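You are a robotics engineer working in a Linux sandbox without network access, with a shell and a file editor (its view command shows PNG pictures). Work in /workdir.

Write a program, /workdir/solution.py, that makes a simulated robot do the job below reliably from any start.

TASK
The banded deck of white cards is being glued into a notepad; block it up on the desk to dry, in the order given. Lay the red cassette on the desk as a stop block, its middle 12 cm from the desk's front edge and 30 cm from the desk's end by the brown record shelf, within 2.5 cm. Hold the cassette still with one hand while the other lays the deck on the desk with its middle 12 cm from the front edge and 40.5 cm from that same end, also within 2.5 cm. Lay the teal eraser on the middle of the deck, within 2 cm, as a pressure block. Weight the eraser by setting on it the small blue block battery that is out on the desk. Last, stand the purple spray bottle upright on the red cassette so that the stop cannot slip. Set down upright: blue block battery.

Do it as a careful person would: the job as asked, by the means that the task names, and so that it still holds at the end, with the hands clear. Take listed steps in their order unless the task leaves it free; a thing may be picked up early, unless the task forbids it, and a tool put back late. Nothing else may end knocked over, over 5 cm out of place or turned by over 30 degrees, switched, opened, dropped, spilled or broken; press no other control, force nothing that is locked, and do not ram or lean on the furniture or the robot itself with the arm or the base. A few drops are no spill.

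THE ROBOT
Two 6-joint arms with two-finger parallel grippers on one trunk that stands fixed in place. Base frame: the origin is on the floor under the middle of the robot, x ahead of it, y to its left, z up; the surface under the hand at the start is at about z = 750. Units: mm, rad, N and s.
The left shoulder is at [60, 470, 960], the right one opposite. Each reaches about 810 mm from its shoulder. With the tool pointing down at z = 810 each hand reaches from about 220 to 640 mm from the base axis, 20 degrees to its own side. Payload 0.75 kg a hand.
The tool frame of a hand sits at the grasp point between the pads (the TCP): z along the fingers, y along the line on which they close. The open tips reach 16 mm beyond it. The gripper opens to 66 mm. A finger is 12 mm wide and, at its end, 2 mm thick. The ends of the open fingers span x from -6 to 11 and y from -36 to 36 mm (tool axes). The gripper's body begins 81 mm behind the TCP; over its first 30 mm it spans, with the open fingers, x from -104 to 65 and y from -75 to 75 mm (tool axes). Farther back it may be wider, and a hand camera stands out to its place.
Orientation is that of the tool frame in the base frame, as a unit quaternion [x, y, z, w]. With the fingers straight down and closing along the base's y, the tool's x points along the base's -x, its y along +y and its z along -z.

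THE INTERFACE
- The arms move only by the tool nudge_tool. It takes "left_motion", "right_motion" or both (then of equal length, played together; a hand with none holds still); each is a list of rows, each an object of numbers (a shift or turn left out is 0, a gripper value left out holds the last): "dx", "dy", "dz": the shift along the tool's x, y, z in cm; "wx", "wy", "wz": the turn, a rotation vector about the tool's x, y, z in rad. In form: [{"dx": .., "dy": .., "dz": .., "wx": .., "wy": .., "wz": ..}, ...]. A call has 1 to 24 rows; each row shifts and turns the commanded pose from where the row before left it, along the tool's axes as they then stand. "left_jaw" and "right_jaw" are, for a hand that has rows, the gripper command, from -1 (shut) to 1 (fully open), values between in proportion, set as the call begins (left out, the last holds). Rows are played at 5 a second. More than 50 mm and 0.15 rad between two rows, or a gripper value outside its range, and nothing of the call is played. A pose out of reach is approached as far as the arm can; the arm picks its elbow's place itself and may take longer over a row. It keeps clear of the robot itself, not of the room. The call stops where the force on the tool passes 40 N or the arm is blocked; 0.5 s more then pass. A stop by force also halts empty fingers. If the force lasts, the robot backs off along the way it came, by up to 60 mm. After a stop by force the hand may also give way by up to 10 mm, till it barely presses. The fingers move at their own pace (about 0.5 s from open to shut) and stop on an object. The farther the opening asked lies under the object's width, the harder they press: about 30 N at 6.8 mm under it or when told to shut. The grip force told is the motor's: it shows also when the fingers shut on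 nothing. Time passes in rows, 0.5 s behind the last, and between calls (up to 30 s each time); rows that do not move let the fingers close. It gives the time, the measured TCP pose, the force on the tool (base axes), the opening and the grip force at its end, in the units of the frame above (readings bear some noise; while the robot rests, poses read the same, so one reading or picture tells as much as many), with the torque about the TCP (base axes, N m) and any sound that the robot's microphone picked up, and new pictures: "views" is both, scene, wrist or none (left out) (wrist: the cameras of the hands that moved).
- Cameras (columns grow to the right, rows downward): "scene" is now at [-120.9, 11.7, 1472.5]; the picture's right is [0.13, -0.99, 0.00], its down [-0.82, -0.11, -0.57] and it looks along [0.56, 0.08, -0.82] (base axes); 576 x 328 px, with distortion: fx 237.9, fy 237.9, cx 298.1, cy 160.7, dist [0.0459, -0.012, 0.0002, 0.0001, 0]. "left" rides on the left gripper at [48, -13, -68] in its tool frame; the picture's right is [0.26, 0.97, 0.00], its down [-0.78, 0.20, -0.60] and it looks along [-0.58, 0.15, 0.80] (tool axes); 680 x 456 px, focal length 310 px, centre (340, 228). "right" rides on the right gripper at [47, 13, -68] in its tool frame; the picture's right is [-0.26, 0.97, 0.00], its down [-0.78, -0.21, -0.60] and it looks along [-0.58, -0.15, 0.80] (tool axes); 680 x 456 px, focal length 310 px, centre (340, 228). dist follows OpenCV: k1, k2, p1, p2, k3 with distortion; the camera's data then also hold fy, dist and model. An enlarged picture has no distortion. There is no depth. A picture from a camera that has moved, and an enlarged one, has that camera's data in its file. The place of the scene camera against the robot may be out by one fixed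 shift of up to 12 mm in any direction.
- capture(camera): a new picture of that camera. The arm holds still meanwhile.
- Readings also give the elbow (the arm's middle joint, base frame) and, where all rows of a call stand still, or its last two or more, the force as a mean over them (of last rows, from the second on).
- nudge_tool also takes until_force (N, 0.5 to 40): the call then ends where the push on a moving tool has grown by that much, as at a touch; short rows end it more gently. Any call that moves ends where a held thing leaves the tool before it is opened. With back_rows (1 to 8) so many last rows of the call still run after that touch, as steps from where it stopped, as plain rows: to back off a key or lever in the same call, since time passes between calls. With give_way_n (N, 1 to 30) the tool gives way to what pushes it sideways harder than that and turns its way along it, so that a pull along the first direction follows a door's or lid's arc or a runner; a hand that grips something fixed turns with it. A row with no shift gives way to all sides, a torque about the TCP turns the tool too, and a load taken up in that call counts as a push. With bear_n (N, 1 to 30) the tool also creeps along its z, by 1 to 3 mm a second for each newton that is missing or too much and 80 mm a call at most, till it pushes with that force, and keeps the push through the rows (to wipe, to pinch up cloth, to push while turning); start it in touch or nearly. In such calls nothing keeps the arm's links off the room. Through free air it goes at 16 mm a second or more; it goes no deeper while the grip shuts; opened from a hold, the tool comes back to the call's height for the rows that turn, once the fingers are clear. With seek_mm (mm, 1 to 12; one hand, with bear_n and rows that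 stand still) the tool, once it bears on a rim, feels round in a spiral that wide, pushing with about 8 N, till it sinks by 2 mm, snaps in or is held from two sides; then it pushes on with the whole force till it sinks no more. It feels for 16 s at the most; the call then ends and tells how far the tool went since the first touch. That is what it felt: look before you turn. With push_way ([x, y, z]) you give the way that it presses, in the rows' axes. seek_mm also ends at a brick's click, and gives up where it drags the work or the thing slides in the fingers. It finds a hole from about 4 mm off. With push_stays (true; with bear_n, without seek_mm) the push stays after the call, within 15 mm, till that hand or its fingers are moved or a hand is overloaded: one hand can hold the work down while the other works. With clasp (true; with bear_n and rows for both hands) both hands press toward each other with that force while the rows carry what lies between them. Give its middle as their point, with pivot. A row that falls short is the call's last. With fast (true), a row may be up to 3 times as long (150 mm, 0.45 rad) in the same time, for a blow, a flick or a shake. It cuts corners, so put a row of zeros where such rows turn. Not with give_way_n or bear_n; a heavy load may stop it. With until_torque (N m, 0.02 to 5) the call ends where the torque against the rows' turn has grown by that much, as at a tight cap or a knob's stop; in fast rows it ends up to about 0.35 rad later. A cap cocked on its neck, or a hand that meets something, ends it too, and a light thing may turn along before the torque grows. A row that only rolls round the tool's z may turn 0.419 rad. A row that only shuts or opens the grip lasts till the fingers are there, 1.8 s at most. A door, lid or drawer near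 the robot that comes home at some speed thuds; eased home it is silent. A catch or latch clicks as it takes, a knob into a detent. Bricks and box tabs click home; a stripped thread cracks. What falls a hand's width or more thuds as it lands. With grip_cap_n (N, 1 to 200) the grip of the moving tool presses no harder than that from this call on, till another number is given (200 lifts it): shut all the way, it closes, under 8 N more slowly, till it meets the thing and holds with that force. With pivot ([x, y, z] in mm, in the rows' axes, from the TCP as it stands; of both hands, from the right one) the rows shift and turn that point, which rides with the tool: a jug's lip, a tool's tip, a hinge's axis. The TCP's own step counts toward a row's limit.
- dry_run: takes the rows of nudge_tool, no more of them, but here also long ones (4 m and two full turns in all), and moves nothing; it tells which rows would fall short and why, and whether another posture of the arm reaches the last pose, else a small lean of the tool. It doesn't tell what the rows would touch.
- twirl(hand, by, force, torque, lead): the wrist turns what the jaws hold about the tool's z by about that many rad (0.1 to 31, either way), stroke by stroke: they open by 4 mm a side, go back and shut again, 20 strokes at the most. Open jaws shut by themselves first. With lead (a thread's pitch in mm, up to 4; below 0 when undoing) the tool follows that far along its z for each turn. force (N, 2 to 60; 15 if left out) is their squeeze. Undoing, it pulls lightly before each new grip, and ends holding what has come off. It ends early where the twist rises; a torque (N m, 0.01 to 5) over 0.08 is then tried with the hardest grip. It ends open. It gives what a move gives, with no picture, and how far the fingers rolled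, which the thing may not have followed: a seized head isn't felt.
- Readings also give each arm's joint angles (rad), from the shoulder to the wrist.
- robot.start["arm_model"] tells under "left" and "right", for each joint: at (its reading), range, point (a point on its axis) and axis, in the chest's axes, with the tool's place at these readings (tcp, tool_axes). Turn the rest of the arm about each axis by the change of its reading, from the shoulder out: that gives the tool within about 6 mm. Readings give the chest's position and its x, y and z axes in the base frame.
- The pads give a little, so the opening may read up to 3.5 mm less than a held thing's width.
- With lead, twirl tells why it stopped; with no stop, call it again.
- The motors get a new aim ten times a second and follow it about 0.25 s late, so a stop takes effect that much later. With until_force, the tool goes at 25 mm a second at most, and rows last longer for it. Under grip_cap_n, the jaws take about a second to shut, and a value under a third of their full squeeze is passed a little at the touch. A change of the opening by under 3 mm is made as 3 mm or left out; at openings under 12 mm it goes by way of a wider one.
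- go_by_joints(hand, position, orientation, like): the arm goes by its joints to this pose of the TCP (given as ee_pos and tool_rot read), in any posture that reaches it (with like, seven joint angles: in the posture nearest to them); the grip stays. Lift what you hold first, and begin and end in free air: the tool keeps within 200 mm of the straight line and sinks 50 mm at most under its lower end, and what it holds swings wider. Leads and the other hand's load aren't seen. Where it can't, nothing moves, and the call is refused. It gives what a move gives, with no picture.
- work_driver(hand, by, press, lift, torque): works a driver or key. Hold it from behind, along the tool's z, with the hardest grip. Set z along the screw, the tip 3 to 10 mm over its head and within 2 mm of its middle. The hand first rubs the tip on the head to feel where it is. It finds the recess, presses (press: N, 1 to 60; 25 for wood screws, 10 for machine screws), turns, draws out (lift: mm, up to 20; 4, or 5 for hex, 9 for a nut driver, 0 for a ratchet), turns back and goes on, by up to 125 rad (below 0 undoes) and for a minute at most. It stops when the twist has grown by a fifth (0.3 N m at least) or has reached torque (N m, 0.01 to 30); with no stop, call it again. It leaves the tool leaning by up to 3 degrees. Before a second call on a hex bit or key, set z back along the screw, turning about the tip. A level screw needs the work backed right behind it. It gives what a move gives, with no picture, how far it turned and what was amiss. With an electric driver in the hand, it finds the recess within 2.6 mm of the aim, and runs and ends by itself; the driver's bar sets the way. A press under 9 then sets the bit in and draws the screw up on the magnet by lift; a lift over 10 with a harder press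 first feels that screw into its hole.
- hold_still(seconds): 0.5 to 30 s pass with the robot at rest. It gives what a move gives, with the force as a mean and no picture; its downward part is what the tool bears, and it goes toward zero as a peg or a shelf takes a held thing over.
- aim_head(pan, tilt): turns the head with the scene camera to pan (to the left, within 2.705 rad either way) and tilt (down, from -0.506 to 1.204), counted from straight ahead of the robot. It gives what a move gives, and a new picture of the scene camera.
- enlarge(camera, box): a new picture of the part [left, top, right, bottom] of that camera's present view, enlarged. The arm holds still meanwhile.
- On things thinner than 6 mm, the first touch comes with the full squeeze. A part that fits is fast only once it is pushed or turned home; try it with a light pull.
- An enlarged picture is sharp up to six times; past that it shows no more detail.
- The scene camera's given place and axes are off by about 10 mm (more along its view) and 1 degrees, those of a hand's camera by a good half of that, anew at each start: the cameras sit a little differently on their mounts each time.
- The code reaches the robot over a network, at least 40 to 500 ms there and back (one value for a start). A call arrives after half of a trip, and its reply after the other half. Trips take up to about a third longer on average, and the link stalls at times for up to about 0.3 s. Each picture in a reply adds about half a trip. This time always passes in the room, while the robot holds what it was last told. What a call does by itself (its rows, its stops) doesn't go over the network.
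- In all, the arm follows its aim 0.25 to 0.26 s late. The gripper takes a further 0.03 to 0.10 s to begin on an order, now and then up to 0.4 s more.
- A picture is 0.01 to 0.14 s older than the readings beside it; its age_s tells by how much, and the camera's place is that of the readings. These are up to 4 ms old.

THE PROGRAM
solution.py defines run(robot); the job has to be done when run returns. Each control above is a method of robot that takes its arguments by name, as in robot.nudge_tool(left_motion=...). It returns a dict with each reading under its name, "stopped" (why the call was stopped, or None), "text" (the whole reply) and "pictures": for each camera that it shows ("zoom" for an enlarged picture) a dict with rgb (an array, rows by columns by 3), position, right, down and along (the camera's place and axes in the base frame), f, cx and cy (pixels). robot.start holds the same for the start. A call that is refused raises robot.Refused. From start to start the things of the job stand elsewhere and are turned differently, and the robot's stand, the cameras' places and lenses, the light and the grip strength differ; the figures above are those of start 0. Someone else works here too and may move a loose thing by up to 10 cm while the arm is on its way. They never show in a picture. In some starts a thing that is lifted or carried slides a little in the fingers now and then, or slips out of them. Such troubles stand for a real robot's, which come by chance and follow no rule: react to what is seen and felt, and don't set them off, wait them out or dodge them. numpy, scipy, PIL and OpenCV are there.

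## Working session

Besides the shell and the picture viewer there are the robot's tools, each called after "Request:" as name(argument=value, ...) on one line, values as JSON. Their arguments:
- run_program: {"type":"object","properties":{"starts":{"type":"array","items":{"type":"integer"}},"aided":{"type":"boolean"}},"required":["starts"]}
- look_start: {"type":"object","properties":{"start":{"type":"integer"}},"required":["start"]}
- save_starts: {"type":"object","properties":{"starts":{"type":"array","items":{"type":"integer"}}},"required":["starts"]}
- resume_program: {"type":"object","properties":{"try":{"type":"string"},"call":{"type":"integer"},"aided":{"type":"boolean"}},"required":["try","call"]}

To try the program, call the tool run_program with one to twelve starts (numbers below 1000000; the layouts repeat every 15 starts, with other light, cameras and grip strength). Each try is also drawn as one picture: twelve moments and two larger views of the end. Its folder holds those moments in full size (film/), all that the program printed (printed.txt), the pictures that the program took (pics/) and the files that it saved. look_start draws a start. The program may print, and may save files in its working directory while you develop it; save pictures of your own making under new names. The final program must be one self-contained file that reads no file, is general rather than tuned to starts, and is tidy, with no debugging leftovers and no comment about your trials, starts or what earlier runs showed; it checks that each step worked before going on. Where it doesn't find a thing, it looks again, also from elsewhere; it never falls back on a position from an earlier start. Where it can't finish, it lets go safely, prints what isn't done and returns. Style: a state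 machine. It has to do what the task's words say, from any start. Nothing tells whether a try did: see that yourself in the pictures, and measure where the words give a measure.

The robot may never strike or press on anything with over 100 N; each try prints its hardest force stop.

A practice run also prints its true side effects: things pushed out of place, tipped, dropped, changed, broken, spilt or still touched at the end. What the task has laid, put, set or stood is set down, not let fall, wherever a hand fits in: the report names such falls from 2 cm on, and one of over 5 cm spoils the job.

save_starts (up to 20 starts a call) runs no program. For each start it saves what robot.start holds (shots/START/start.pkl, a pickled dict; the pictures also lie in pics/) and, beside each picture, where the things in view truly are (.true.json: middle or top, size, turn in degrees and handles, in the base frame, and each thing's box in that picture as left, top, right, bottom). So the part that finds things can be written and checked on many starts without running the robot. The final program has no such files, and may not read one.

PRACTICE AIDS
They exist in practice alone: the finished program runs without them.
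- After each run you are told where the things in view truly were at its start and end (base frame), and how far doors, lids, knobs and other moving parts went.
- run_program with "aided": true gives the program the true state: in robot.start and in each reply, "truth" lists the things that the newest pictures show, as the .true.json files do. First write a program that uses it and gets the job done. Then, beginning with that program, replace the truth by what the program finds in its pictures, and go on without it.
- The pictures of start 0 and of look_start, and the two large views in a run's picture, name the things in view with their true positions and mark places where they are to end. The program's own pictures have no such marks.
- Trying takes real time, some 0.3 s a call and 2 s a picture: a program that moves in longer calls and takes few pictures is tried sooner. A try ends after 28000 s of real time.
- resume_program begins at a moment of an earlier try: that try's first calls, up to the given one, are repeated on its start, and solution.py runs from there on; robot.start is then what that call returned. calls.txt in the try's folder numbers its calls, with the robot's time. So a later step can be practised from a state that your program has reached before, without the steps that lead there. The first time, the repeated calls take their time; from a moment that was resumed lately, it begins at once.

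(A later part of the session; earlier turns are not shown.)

```bash
cd /workdir && cat src/60_job.py; cat dev/rec.py dev/load.py dev/show.py dev/build.sh
```

```text
# ---------------------------------------------------------------- handling

LEANS = np.radians(np.arange(-50, 51, 10))
CARRY_HEIGHT = 20.0
LOOK_BACK = shift(35, 0, -85)  # from a grasp to where the hand's camera sees the whole thing


@dataclass
class Plan:
    """Which hand takes a thing, how, and where it puts it."""
    arm: Arm
    grip: np.ndarray  # the tool's pose in the thing's frame
    width: float
    choice: int  # among the goals

    @property
    def opening(self):
        return min(self.width + 32, OPENING)


def grips_of(thing, leans=LEANS):
    """Poses of the tool in a thing's frame, with the width that the fingers close on."""
    return [(shift(z=thing.grip_height) @ pointing(side * math.pi / 2 + half, lean) @ shift(*-TIP) @ shift(z=thing.bite),
             width)
            for side, width in enumerate(thing.grip_widths) for half in (0, math.pi) for lean in leans]


def hover_of(thing):
    """From a grasp to where the fingertips are clear of the thing."""
    return shift(z=-(thing.size[Z] - thing.grip_height + thing.bite + 22))


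class Handler:
    """Looks, picks up and sets down, with either hand."""

    def __init__(self, robot):
        self.robot = robot
        self.arms = [Arm(robot, hand) for hand in HANDS]
        self.head, self.scene = Head(), robot.start["pictures"]["scene"]
        self.desk = Desk()
        self.random = np.random.default_rng(0)
        self.holder = None

    def other(self, arm):
        return self.arms[arm is self.arms[0]]

    def solids(self, arm, but=()):
        but = (*but, arm.load.thing) if arm.load else but
        return self.desk.solids(but) + self.other(arm).solids()

    def park(self, arm):
        goal = shift(*PARKING[arm.hand]) @ pointing(-arm.linkage.side * 0.5, 0.0)
        if np.linalg.norm(arm.pose[:3, 3] - goal[:3, 3]) > 60:
            arm.travel(goal, self.solids(arm), 45)

    # -- looking

    def overview(self, points=None):
        """An enlarged picture from the head that takes in the points, or else the whole work area."""
        if points is None:
            points = np.r_[block((200, 700), (-400, 400), [DESK_HEIGHT]), [(560, 250, DESK_HEIGHT + 230)]]
        local = apply(np.linalg.inv(camera_pose_in(self.scene)), points)
        pixels = local[:, :2] / local[:, 2:] * self.scene["f"] + (self.scene["cx"], self.scene["cy"])
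        size = np.array(self.scene["rgb"].shape[1::-1])
        half = size / 2 * np.clip((np.ptp(pixels, axis=0) / size).max(), 0.17, 0.9)
        middle = np.clip((pixels.min(0) + pixels.max(0)) / 2, half, size - half)
        box = np.r_[middle - half, middle + half].round().astype(int).tolist()
        picture = self.robot.enlarge(camera="scene", box=box)["pictures"]["zoom"]
        return View(picture, self.head, camera_pose_in(picture))

    def unmasked_by_arms(self, view):
        return view.without(solid.corners() for arm in self.arms for solid in arm.solids())

    def watch(self):
        """Checks from the head whether anything has been moved."""
        held = [arm.load.thing for arm in self.arms if arm.load]
        self.desk.watch(self.unmasked_by_arms(self.overview()), [t for t in self.desk.poses if t not in held])

    def look_at(self, arm, target, distances, unlike=(), margin=40):
        """Takes a picture of a spot from a free place, in a posture unlike the given ones or else a near one."""
        count = 600
        tools = pointing(*(self.random.uniform(-limit, limit, count) for limit in (math.pi, 0.7, 0.45)))
        cameras = tools @ arm.linkage.mount()
        tools[:, :3, 3] = target - cameras[:, :3, 3] - cameras[:, :3, Z] * self.random.uniform(*distances, (count, 1))
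        q, spare = arm.angles(tools)
        solids = self.solids(arm)
        good = (spare > 0.1) & (cameras[:, Z, Z] < -0.62) & (clearance(*arm.balls(q, arm.gap), solids) > margin)
        differences = np.array([np.linalg.norm((q - before) * [3, 3, 3, 1, 2, 0.7], axis=1) for before in (arm.q, *unlike)])
        merit = np.minimum(differences.min(0), 2.5) - 0.1 * differences[0] if len(unlike) else -differences[0]
        for index in [i for i in np.argsort(-merit) if good[i]][:5]:
            path = arm.route(arm.pose, tools[index], solids, margin=margin)
            if path is not None:
                arm.follow(path, 22)
                return [arm.look()]
        return []

    def seek(self, thing):
        """Finds a thing that is not where it was: from the head, then with the hands' cameras from several places."""
        free = [arm for arm in self.arms if arm is not self.holder]
        for arm in free:
            self.park(arm)
        if self.desk.search(thing, [self.unmasked_by_arms(self.overview())]):
            return
        for arm in free:
            views = []
            for x, y in ((120, 280), (250, 120), (250, 280)):
                target = (self.desk.front + x, self.desk.end - 360 + arm.linkage.side * (y - 100), self.desk.level)
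                views += self.look_at(arm, target, (260, 400), [view.reading for view in views])
            self.park(arm)
            if views and self.desk.search(thing, views):
                return
        raise Setback(f"the {thing.name} is not to be seen")

    def measure(self, thing, views, freedom=RESTING):
        """Measures a thing from close by. Tells whether it was seen."""
        return self.desk.refit(thing, views, freedom) or self.desk.search(thing, views, self.desk.around(thing))

    # -- planning

    def lifts(self, start, goal):
        """The raised poses between which a thing is carried."""
        height = max(self.desk.level + CARRY_HEIGHT, start[Z, 3] + 10, goal[Z, 3] + 10)
        return [shift(z=height - pose[Z, 3]) @ pose for pose in (start, goal)]

    def grasp_cost(self, arm, thing, pose, grips, gaps):
        """How awkward each grip is with the thing in this pose; infinite where it cannot be had."""
        tools = pose @ grips
        q, spare = arm.angles(np.array([tools, tools @ hover_of(thing), tools @ LOOK_BACK]))
        solids = self.solids(arm, but=[thing])
        below = [solid for solid in solids if solid.corners()[:, Z].max() < pose[Z, 3] + 14]
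        beside = [solid for solid in solids if not any(solid is low for low in below)]
        room = np.minimum(clearance(*arm.balls(q, gaps), beside), clearance(*arm.balls(q, gaps), below) + 12)
        room = np.minimum(room, clearance(*arm.balls(q), thing.solids(pose)) + 5)
        tips = apply(tools, block([TIP[X]], (-gaps / 2 - 2, gaps / 2 + 2), [TIP[Z] - 3]))
        room = np.minimum(room, clearance(tips, 0.0, [s for s in below if s.corners()[:, Z].max() > pose[Z, 3] + 4]) * 2)
        cost = 3 * (1 + tools[:, Z, Z]) + 4 * crowding(room, 35).max(0) + crowding(spare, 0.35).max(0)
        return np.where((spare.min(0) > 0) & (room.min(0) > 4), cost, np.inf)

    def plan(self, thing, goals, arms):
        """The least awkward way to take a thing to one of the goals."""
        pose, options = self.desk.poses[thing], []
        leans = LEANS if pose[Z, Z] > 0.9 else np.radians(np.arange(-70, 71, 10))
        for arm, width in itertools.product(arms, thing.grip_widths):
            grips = np.array([grip for grip, own in grips_of(thing, leans) if own == width])
            plans = [Plan(arm, grip, width, 0) for grip in grips]
            pick = self.grasp_cost(arm, thing, pose, grips, plans[0].opening) + 0.5 * (width != thing.grip_widths[0])
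            for choice, goal in enumerate(goals):
                costs = pick + self.grasp_cost(arm, thing, goal, grips, plans[0].opening)
                costs += 0.1 * abs(yaw_of(goal @ np.linalg.inv(pose)))
                options += [(cost, Plan(arm, grip, width, choice)) for cost, grip in zip(costs, grips) if cost < np.inf]
        for _, plan in sorted(options, key=lambda option: option[0])[:25]:
            start, goal = (lifted @ plan.grip for lifted in self.lifts(pose, goals[plan.choice]))
            load = Load(thing, np.linalg.inv(plan.grip))
            if plan.arm.route(start, goal, self.solids(plan.arm, but=[thing]), load) is not None:
                return plan
        raise Setback(f"no way to move the {thing.name}")

    # -- picking up and setting down

    def approach(self, thing, goals, arms):
        """Brings a hand over a thing, following it if it is moved meanwhile. Returns the plan."""
        for _ in range(5):
            for arm in arms:
                if len(arms) > 1 and arm.pose[Z, 3] < 1000:
                    self.park(arm)
            plan, before = self.plan(thing, goals(), arms), self.desk.poses[thing]
            arm = plan.arm
            if self.other(arm) is not self.holder:
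                self.park(self.other(arm))
            arm.set_gap(OPENING)
            arm.travel(before @ plan.grip @ LOOK_BACK, self.solids(arm))
            self.watch()
            views = [arm.look()]
            if not self.measure(thing, views):
                self.seek(thing)
            if self.has_moved(thing, before):
                continue
            arm.glide(self.desk.poses[thing] @ plan.grip @ hover_of(thing), pace=12)
            views.append(arm.look())
            if self.desk.refit(thing, views[1:]) and self.desk.refit(thing, views) and not self.has_moved(thing, before):
                return plan
            self.back_off(arm)
            self.watch()
        raise Setback(f"the {thing.name} does not stay in sight")

    def has_moved(self, thing, before):
        step = between(before, self.desk.poses[thing])
        return np.linalg.norm(step[:3]) > 18 or np.linalg.norm(step[3:]) > 0.3

    def pick_up(self, thing, plan):
        arm, pose = plan.arm, self.desk.poses[thing]
        grasp = pose @ plan.grip
        if plan.opening < OPENING:
            arm.set_gap(plan.opening)
        if OPENING - plan.width < 5:
            self.tilt_in(arm, grasp)
        else:
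            arm.settle(grasp @ hover_of(thing) @ shift(z=16))
            arm.settle(grasp, 1.5)
        arm.set_gap(0)
        if not -5 < arm.gap - plan.width < 2.5:
            raise Setback(f"missed the {thing.name}")
        within = np.linalg.solve(arm.pose, pose)
        within[Y, 3] = np.linalg.inv(plan.grip)[Y, 3]
        within[:3, :3] = plan.grip[:3, :3].T
        arm.load = Load(thing, within)

    @staticmethod
    def tilt_in(arm, grasp):
        """Gets round a thing almost as wide as the opening: one finger goes down beside it and nudges it along
        while the other swings down."""
        pivot = TIP + [0, OPENING / 2, 0]

        def tilted(outward, angle):
            return grasp @ shift(y=outward) @ shift(*pivot) @ turn(X, angle) @ shift(*-pivot)

        arm.settle(tilted(5, 0.21) @ shift(z=-12))
        arm.settle(tilted(5, 0.21), 1.2)
        arm.glide(tilted(-3.5, 0.21), pace=3)
        arm.glide(tilted(-6, 0.0), pace=6, rest=2)

    def check_load(self, arm, plan):
        """Sees that the thing is still held, and how. Returns the view, less the thing."""
        view, load = arm.look(), arm.load
        if arm.gap < plan.width - 6:
            arm.load = None
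            raise Setback(f"the {load.thing.name} slipped out")
        outline = load.thing.outline
        pose = outline.fit(arm.pose @ load.within, [view], GRIPPED, arm.pose @ shift(*TIP))
        if outline.support(pose[None], [view], 1.0)[0][0] > 0.3:
            load.within = np.linalg.solve(arm.pose, pose)
        return view.without(solid.corners() for solid in load.thing.solids(arm.pose @ load.within))

    def carry(self, thing, plan, goals):
        """Lifts the thing in the hand and takes it, low, to just over its goal."""
        arm = plan.arm
        start, _ = self.lifts(arm.pose @ arm.load.within, goals()[plan.choice])
        arm.glide(start @ np.linalg.inv(arm.load.within), pace=5)
        del self.desk.poses[thing]
        self.check_load(arm, plan)
        base = RESTS_ON.get(thing, CASSETTE if thing is DECK else None)
        for _ in range(3):
            goal = goals()[plan.choice]
            arm.travel(self.lifts(start @ shift(z=-10), goal)[1] @ np.linalg.inv(arm.load.within), self.solids(arm))
            view = self.check_load(arm, plan)
            if base is not None and not self.desk.refit(base, [view]):
                self.watch()
            if np.linalg.norm(goals()[plan.choice][:3, 3] - goal[:3, 3]) < 12:
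                return
        raise Setback(f"the place for the {thing.name} keeps changing")

    def set_down(self, plan, goal):
        """Lowers the thing till it rests, lets go and draws the fingers out."""
        arm, load = plan.arm, plan.arm.load
        tool = goal @ np.linalg.inv(load.within)
        arm.settle(shift(z=7) @ tool)
        arm.glide(shift(z=1) @ tool, pace=3)
        arm.press_down(2, 4)
        self.desk.poses[load.thing] = upright(shift(z=goal[Z, 3] - (arm.pose @ load.within)[Z, 3]) @ arm.pose @ load.within)
        arm.load = None
        arm.set_gap(plan.opening)
        arm.glide(arm.pose @ hover_of(load.thing), pace=5)

    def back_off(self, arm):
        """Draws an empty hand back from where it is, as far as the arm allows."""
        for goal in (arm.pose @ shift(z=-50), shift(z=50) @ arm.pose, arm.pose @ shift(z=-25)):
            if arm.angles(goal)[1] > -0.1:
                return arm.glide(goal, pace=12)

    def move(self, thing, goals, arms):
        """Takes a thing to one of the poses that goals() gives, and looks at where it came to rest."""
        plan = self.approach(thing, goals, arms)
        arm = plan.arm
        self.pick_up(thing, plan)
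        self.carry(thing, plan, goals)
        self.set_down(plan, goals()[plan.choice])
        arm.set_gap(OPENING)
        views = [arm.look()]
        arm.glide(self.desk.poses[thing] @ plan.grip @ LOOK_BACK, pace=12)
        views.append(arm.look())
        if not self.measure(thing, views, RESTING * [1, 1, 3, 1, 1, 1]):
            self.seek(thing)

    # -- holding

    def hold(self, arm, thing, keep_free):
        """Presses two fingertips on a flat thing, with the hand clear of the given solids."""
        spread = 30.0
        places = [shift(x, 8, thing.size[Z]) @ pointing(yaw, lean) @ shift(*-TIP)
                  for x in (-24, 0, 24) for yaw in np.arange(12) * math.pi / 6 for lean in LEANS[1:-1]]
        for _ in range(3):
            before = self.desk.poses[thing]
            tools = before @ np.array(places)
            q, spare = arm.angles(np.array([tools, tools @ shift(z=-30), tools @ LOOK_BACK]))
            room = clearance(*arm.balls(q, spread), self.solids(arm, but=[thing])[1:])
            apart = clearance(*arm.balls(q[0], spread), keep_free)
            cost = 2 * (1 + tools[:, Z, Z]) + 5 * crowding(room, 40).max(0) + 5 * crowding(apart, 60)
            cost += crowding(spare, 0.35).max(0) + np.where((spare.min(0) > 0) & (room.min(0) > 8), 0, np.inf)
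            if cost.min() == np.inf:
                break
            place = places[cost.argmin()]
            arm.travel(before @ place @ LOOK_BACK, self.solids(arm))
< truncated lines 303-355 >
...RY, State.STAND_BOTTLE: BOTTLE}


class Job(Handler):
    """The state machine: each state does its step and names the next state."""

    PATIENCE = 10  # setbacks that are put up with

    def __init__(self, robot):
        super().__init__(robot)
        self.surveyed = False
        self.setbacks = []

    def run(self):
        state = State.SURVEY
        actions = {State.SURVEY: self.survey, State.LAY_DECK: self.lay_deck,
                   State.INSPECT: self.inspect, State.RECOVER: self.recover}
        while state not in (State.DONE, State.GIVE_UP):
            try:
                state = actions[state]() if state in actions else self.lay(STEPS[state], self.arms)
            except (Setback, self.robot.Refused) as setback:
                print(f"{state.name}: {setback}")
                self.setbacks.append(setback)
                state = State.RECOVER if len(self.setbacks) <= self.PATIENCE else State.GIVE_UP
        if state is State.GIVE_UP:
            self.give_up()
        else:
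            print("done")

    def next_step(self):
        return next((state for state, thing in STEPS.items() if not self.desk.in_place(thing)), State.INSPECT)

    def survey(self):
        """Calibrates the arms and cameras on what lies about, and finds the desk's corner and the things."""
        desk = self.desk
        desk.poses = {}
        unknown = [Solid.spanning((300, 700), (-400, 400), (0, 985))]
        for arm in self.arms:
            arm.set_gap(OPENING)
            arm.travel(shift(*PARKING[arm.hand]) @ pointing(-arm.linkage.side * 0.5, 0.0), self.solids(arm) + unknown)
        self.scene = self.robot.aim_head(pan=0.0, tilt=0.93)["pictures"]["scene"]
        views = [self.overview()]
        desk.front = 270.0
        for thing in THINGS:
            desk.search(thing, views, ((200, 700), (-400, 400)))
        if BOTTLE not in desk.poses:
            raise Setback("the bottle is not to be seen")
        for arm in self.arms:
            side, own = arm.linkage.side, []
            targets = [(560, 60 * side, 330), (400, 150 * side, 300), (270, 230 * side, 260), (540, -60, 240),
                       (360, 0, 200), (560, 0, 200), (300, 100 * side, 190), (420, 250 * side, 300)]
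            for x, y, distance in targets:
                own += self.look_at(arm, (x, y, desk.level), (distance * 0.8, distance * 1.2),
                                    [arm.q] + [view.reading for view in own], margin=60)
            self.park(arm)
            views += own
        views.append(self.overview())
        agreeing = calibrate(views)
        if min(agreeing.values()) < 20 or not desk.find_corner(views):
            raise Setback("the survey is not clear")
        desk.poses = {}
        for thing in THINGS:
            desk.search(thing, views[-1:]) or desk.search(thing, views)
        desk.find_level(views)
        desk.find_corner(views)
        self.surveyed = True
        return self.next_step()

    def make_room(self, thing):
        for needed in (thing, RESTS_ON.get(thing, CASSETTE)):
            if needed not in self.desk.poses:
                self.seek(needed)
        for other in self.desk.in_the_way(thing):
            spots = self.desk.free_spots(other)
            self.move(other, lambda: spots, self.arms)

    def lay(self, thing, arms):
        """Puts a thing in its place and checks that it is there."""
        if self.holder is None:
            self.make_room(thing)
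        self.move(thing, lambda: self.desk.goals(thing), arms)
        if not self.desk.in_place(thing):
            raise Setback(f"the {thing.name} is not in its place")
        return self.next_step()

    def lay_deck(self):
        """Lays the deck with the right hand while the left one holds the cassette still."""
        left, right = self.arms
        self.make_room(DECK)
        self.park(right)
        columns = [Solid.spanning((-45, 45), (-80, 80), (0, 260), upright(pose))
                   for pose in (self.desk.poses[DECK], self.desk.goals(DECK)[0])]
        self.hold(left, CASSETTE, columns)
        self.lay(DECK, [right])
        self.release_hold()
        self.park(left)
        return self.next_step()

    def inspect(self):
        """With the hands clear, checks that everything is still in its place."""
        for arm in self.arms:
            self.park(arm)
        self.watch()
        state = self.next_step()
        return State.DONE if state is State.INSPECT else state

    def recover(self):
        """Lets go, gets the hands out of the way and looks at the desk anew."""
        self.let_go()
        if not self.surveyed:
            return State.SURVEY
        self.watch()
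        for arm in self.arms:
            self.park(arm)
        self.watch()
        return self.next_step()

    def give_up(self):
        try:
            self.let_go()
            for arm in self.arms:
                self.park(arm)
        except (Setback, self.robot.Refused) as setback:
            print(f"could not draw back: {setback}")
        print("not in place:", ", ".join(thing.name for thing in THINGS if not self.desk.in_place(thing)))


def run(robot):
    Job(robot).run()


# ======== development recorder
import pickle, time, traceback, sys
np.set_printoptions(suppress=True, linewidth=220)
_LOG = open('dbg.txt', 'w'); _TRUTH = {}; _T = [0.0]; _VIEWS = []; _CALLS = [0]
_NAMES = {'cassette':'cassette','banded card deck':'deck','eraser':'eraser','block battery':'battery','desk cleaner bottle':'bottle'}
def _log(*a): print('%6.1f #%d' % (_T[0], _CALLS[0]), *a, file=_LOG, flush=True)
def _p(P): return '(%.1f %.1f %.1f y%.1f t%.1f)' % (*P[:3, 3], np.degrees(yaw_of(P)), np.degrees(np.arccos(min(1, abs(P[2, 2])))))
def _d(a, b): return (between(a, b) * [1, 1, 1, 57.3, 57.3, 57.3]).round(1)
def _true(thing):
    t = _TRUTH.get(thing.name)
    if not t: return ''
    c = np.array(t['centre'], float); y = np.radians(t['yaw'])
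    if thing is BOTTLE: c[:2] += 9.5 * np.array([np.cos(y), np.sin(y)])
    return 'true(%.1f %.1f %.0f y%.0f t%.0f)' % (c[0], c[1], t['foot_top_z'][0], t['yaw'], t['tilt'])
class _Robot:
    def __init__(s, r): s.r = r; s.start = r.start; s.Refused = r.Refused
    def __getattr__(s, name):
        def call(**kw):
            out = getattr(s.r, name)(**kw); _CALLS[0] += 1
            _T[0] = out.get('t', _T[0])
            for t in out.get('truth', []) or []:
                if t['name'] in _NAMES and 'centre' in t and (t['name'] != 'cassette' or t['centre'][0] < _FRONT[0] + 370 and t['size'][1] < 65):
                    _TRUTH[_NAMES[t['name']]] = t
                if t['name'] == 'desk front': _FRONT[:] = [t['top'][0] - 150, t['top'][1] + 1050]
            if out.get('stopped'): _log('STOPPED', out['stopped'])
            if 'Sound' in out['text'] or 'sound' in out['text']: _log('SOUND', [l for l in out['text'].split('\n') if 'ound' in l])
            _LAST[0] = out
            return out
        return call
_FRONT = [195, 0]; _LAST = [None]
def _wrap(cls, name, after=None, before=None):
    f = cls.__dict__[name]; static = isinstance(f, staticmethod); f = f.__func__ if static else f
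    def g(*a, **k):
        if before: before(*a, **k)
        out = f(*a, **k)
        if after: after(out, *a, **k)
        return out
    setattr(cls, name, staticmethod(g) if static else g)
def _force(s): return _LAST[0].get(s.hand + '_ft_force')
_wrap(Arm, 'glide', lambda o, s, *st, **k: _log('  glide', s.hand, _p(st[-1]), 'err', (s.pose[:3, 3] - st[-1][:3, 3]).round(1), _d(st[-1], s.pose)[3:], 'dq', ((s.q - s.linkage.motor_angles(st[-1])) * 1000).round(0), 'F', _force(s), 'gap', s.gap))
_wrap(Arm, 'travel', lambda o, s, g, *a, **k: _log('  travel', s.hand, _p(g), 'err', (s.pose[:3, 3] - g[:3, 3]).round(1), 'q', s.q.round(2), 'gap', s.gap))
_wrap(Arm, 'press_down', lambda o, s, *a, **k: _log('  pressed', s.hand, _p(s.pose), 'F', _force(s), 'gap', s.gap))
_wrap(Arm, 'set_gap', lambda o, s, g: _log('  gap', s.hand, g, s.gap, _p(s.pose)))
def _keep(v, tag):
    v.index = len(_VIEWS)
    _VIEWS.append(dict(rgb=cv2.imencode('.png', v.rgb)[1], f=v.focal, c=v.centre, who=tag, reading=v.reading, gap=v.gap, t=_T[0], truth=dict(_TRUTH)))
    _log('  view', v.index, tag)
_wrap(Arm, 'look', lambda v, s: _keep(v, s.hand))
_wrap(Handler, 'overview', lambda v, s, *a: _keep(v, 'zoom'))
def _fitlog(what):
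    def after(o, s, thing, views, *a):
        P = s.poses.get(thing)
        sup = thing.outline.support(P[None], s.views_of(thing, views), 1.5) if P is not None else ([0], [0])
        _log(what, thing.name, [v.index for v in views], bool(o), _p(P) if P is not None else None, _true(thing), 'sup %.2f shown %.2f' % (sup[0][0], sup[1][0]))
        if P is not None: _FITS.append((what, thing.name, [v.index for v in views], P, bool(o)))
    return after
_FITS = []
_wrap(Desk, 'refit', _fitlog('refit')); _wrap(Desk, 'search', _fitlog('search'))
_wrap(Thing, 'find', lambda o, s, v, *a: _log('    find', s.name, _p(o[0]), '%.2f' % o[1]))
_wrap(Desk, 'find_corner', lambda o, s, v: _log('corner', o, s.front, s.end, '%.1f' % s.level, 'true', _FRONT))
_wrap(Handler, 'plan', lambda o, s, thing, goals, arms: _log('PLAN', thing.name, o.arm.hand, _p(s.desk.poses[thing] @ o.grip), '->', _p(goals[o.choice] @ o.grip), o.width))
def _loadlog(o, s, arm, plan):
    P = arm.pose @ arm.load.within; th = arm.load.thing
    _log('load', th.name, _d(np.linalg.inv(plan.grip), arm.load.within), _p(P), _true(th), 'gap', arm.gap)
    _FITS.append(('load', th.name, [o.index], P, True))
_wrap(Handler, 'check_load', _loadlog)
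for _n in ('seek', 'hold', 'release_hold', 'let_go', 'pick_up', 'set_down'):
    _wrap(Handler, _n, before=(lambda n: lambda s, *a, **k: _log(n.upper(), *[x.name for x in a if isinstance(x, Thing)]))(_n))
_wrap(Job, 'recover', before=lambda s: _log('RECOVER after', s.setbacks[-1]))
_cal = calibrate
def calibrate(views):
    t = time.process_time(); o = _cal(views)
    _log('calibrated', len(views), list(o.values()), '%.1fs' % (time.process_time() - t))
    for m in o: _log('   ', np.where(m.ERROR_SPREAD < 1, m.error * 57.3, m.error).round(1))
    return o
def run(robot):
    job = Job(_Robot(robot))
    try: job.run()
    except Exception:
        _log(traceback.format_exc()); print(traceback.format_exc()[-900:])
    for th in THINGS: _log('END', th.name, _p(job.desk.poses[th]) if th in job.desk.poses else None, _true(th))
    start = {k: v for k, v in robot.start.items()}
    pickle.dump(dict(views=_VIEWS, fits=_FITS, start=start, errors=dict(left=job.arms[0].linkage.error, right=job.arms[1].linkage.error, zoom=job.head.error), desk=(job.desk.front, job.desk.end, job.desk.level)), open('log.pkl', 'wb'))
    print('t', _T[0], 'calls', _CALLS[0], 'views', len(_VIEWS), 'cpu %.0f' % time.process_time())
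import sys,glob,pickle,time; sys.path.insert(0,'/workdir/dev')
exec(compile(''.join(open(f).read() for f in sorted(glob.glob('/workdir/src/*.py'))),'/workdir/dev/_all.py','exec'))
open('/workdir/dev/_all.py','w').write(''.join(open(f).read() for f in sorted(glob.glob('/workdir/src/*.py'))))
np.set_printoptions(suppress=True,linewidth=200)
def old_views(s):
    L=pickle.load(open(f'/workdir/runs/004_start{s}/log.pkl','rb')); K={h:Linkage(h,L[0][1]) for h in HANDS}; K['zoom']=Head(); V=[]
    for tag,r in L:
        if tag.startswith('v ') or tag in('start','zoom'):
            for c,p in r['pictures'].items():
                if c=='scene': continue
                v=View(p,K[c],camera_pose_in(p)) if c=='zoom' else View(p,K[c],joints_in(r,c),66.)
                v.c=c; v.tag=tag; v.truth=r.get('truth'); V.append(v)
    return K,V,L
def calibrated(s):
    K,V,L=old_views(s); ref=pickle.load(open(f'/workdir/dev/ref{s}.pkl','rb'))
    for c in K: K[c].error=ref[c]
    for v in V: v.update()
    T={}
    for tag,r in L[:4]:
        for t in r.get('truth',[]):
            if 'centre' in t and (t['name'] not in T or t['centre'][0]<T[t['name']]['centre'][0]): T[t['name']]=t
    return K,V,T
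def tpose(t): return shift(*t['centre'][:2],750)@turn(Z,np.radians(t['yaw']))
def grid(ims,n,size=None):
    size=size or ims[0].shape[1::-1]
    ims=[cv2.resize(i,size,interpolation=cv2.INTER_AREA) for i in ims]
    while len(ims)%n: ims.append(ims[0]*0)
    return np.vstack([np.hstack(ims[i:i+n]) for i in range(0,len(ims),n)])
NAMES={'cassette':'cassette','deck':'banded card deck','eraser':'eraser','battery':'block battery','bottle':'desk cleaner bottle'}
def overlay(v,th,P,size=400,found=True):
    _,spot,pl,out=th.outline.contour(P[None],v); px=v.project(pl)
    c=(px.min(0)+px.max(0))/2; k=size/(np.ptp(px,axis=0).max()*1.3+10)
    M=np.array([[k,0,size/2-k*c[0]],[0,k,size/2-k*c[1]]])
    im=cv2.warpAffine(np.clip(v.balanced*210,0,255).astype(np.uint8),M,(size,size),flags=cv2.INTER_CUBIC)
    for p in px: cv2.circle(im,tuple(np.round(((p-c)*k+size/2)*8).astype(int)),10,(0,255,0),-1,cv2.LINE_AA,3)
    if found:
        pl,out,off,sc=th.outline.edges(P,v,3)
        for p in v.project(pl+out*off[:,None]): cv2.circle(im,tuple(np.round(((p-c)*k+size/2)*8).astype(int)),8,(255,0,255),-1,cv2.LINE_AA,3)
    return im
def run_log(path):
    L=pickle.load(open(glob.glob(f'/workdir/runs/{path}*/log.pkl')[0],'rb')); K={h:Linkage(h,L['start']) for h in HANDS}; K['zoom']=Head()
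    for c in K: K[c].error=L['errors'][c]
    class Lazy(dict):
        def __missing__(s,i):
            d=L['views'][i]; v=View(dict(rgb=cv2.imdecode(d['rgb'],1),f=d['f'],cx=d['c'][0]+.5,cy=d['c'][1]+.5),K[d['who']],d['reading'],d['gap']); v.index=i; v.who=d['who']; v.truth=d['truth']; s[i]=v; return v
    return L,K,Lazy()
BY={t.name:t for t in THINGS}
def full(v,th=None,P=None,size=(510,342)):
    im=np.clip(v.balanced*210,0,255).astype(np.uint8).copy(); im[v.hidden>0]//=2
    if P is not None:
        _,spot,pl,out=th.outline.contour(P[None],v)
        for p in v.project(pl): cv2.circle(im,tuple(np.round(np.clip(p,-1e4,1e4)*8).astype(int)),14,(0,255,0),-1,cv2.LINE_AA,3)
        pl,out,off,sc=th.outline.edges(P,v,3)
        for p in v.project(pl+out*off[:,None]): cv2.circle(im,tuple(np.round(p*8).astype(int)),10,(255,0,255),-1,cv2.LINE_AA,3)
    cv2.putText(im,str(v.index),(5,25),0,.8,(255,255,0),2)
    return cv2.resize(im,size,interpolation=cv2.INTER_AREA)
# show.py RUN i j:thing ...   pictures with the last fit that used them
exec(open('/workdir/dev/load.py').read())
L,K,V=run_log(sys.argv[1]); ims=[]
for a in sys.argv[2:]:
    i,_,n=a.partition(':'); i=int(i)
    f=[f for f in L['fits'] if i in f[2] and (not n or f[1].startswith(n))]
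    ims.append(full(V[i],BY[f[-1][1]],f[-1][3]) if f else full(V[i]))
cv2.imwrite('view/w.png',grid(ims,min(3,len(ims)))[...,::-1])
#!/bin/bash
cd /workdir
python3 - "$1" <<'P'
import glob,sys
s='\n\n\n'.join(open(f).read().strip('\n') for f in sorted(glob.glob('src/*.py')))+'\n'
if sys.argv[1]=='dev': s+=open('dev/rec.py').read()
compile(s,'solution.py','exec'); open('solution.py','w').write(s); print(len(s.split('\n')),'lines')
P
```

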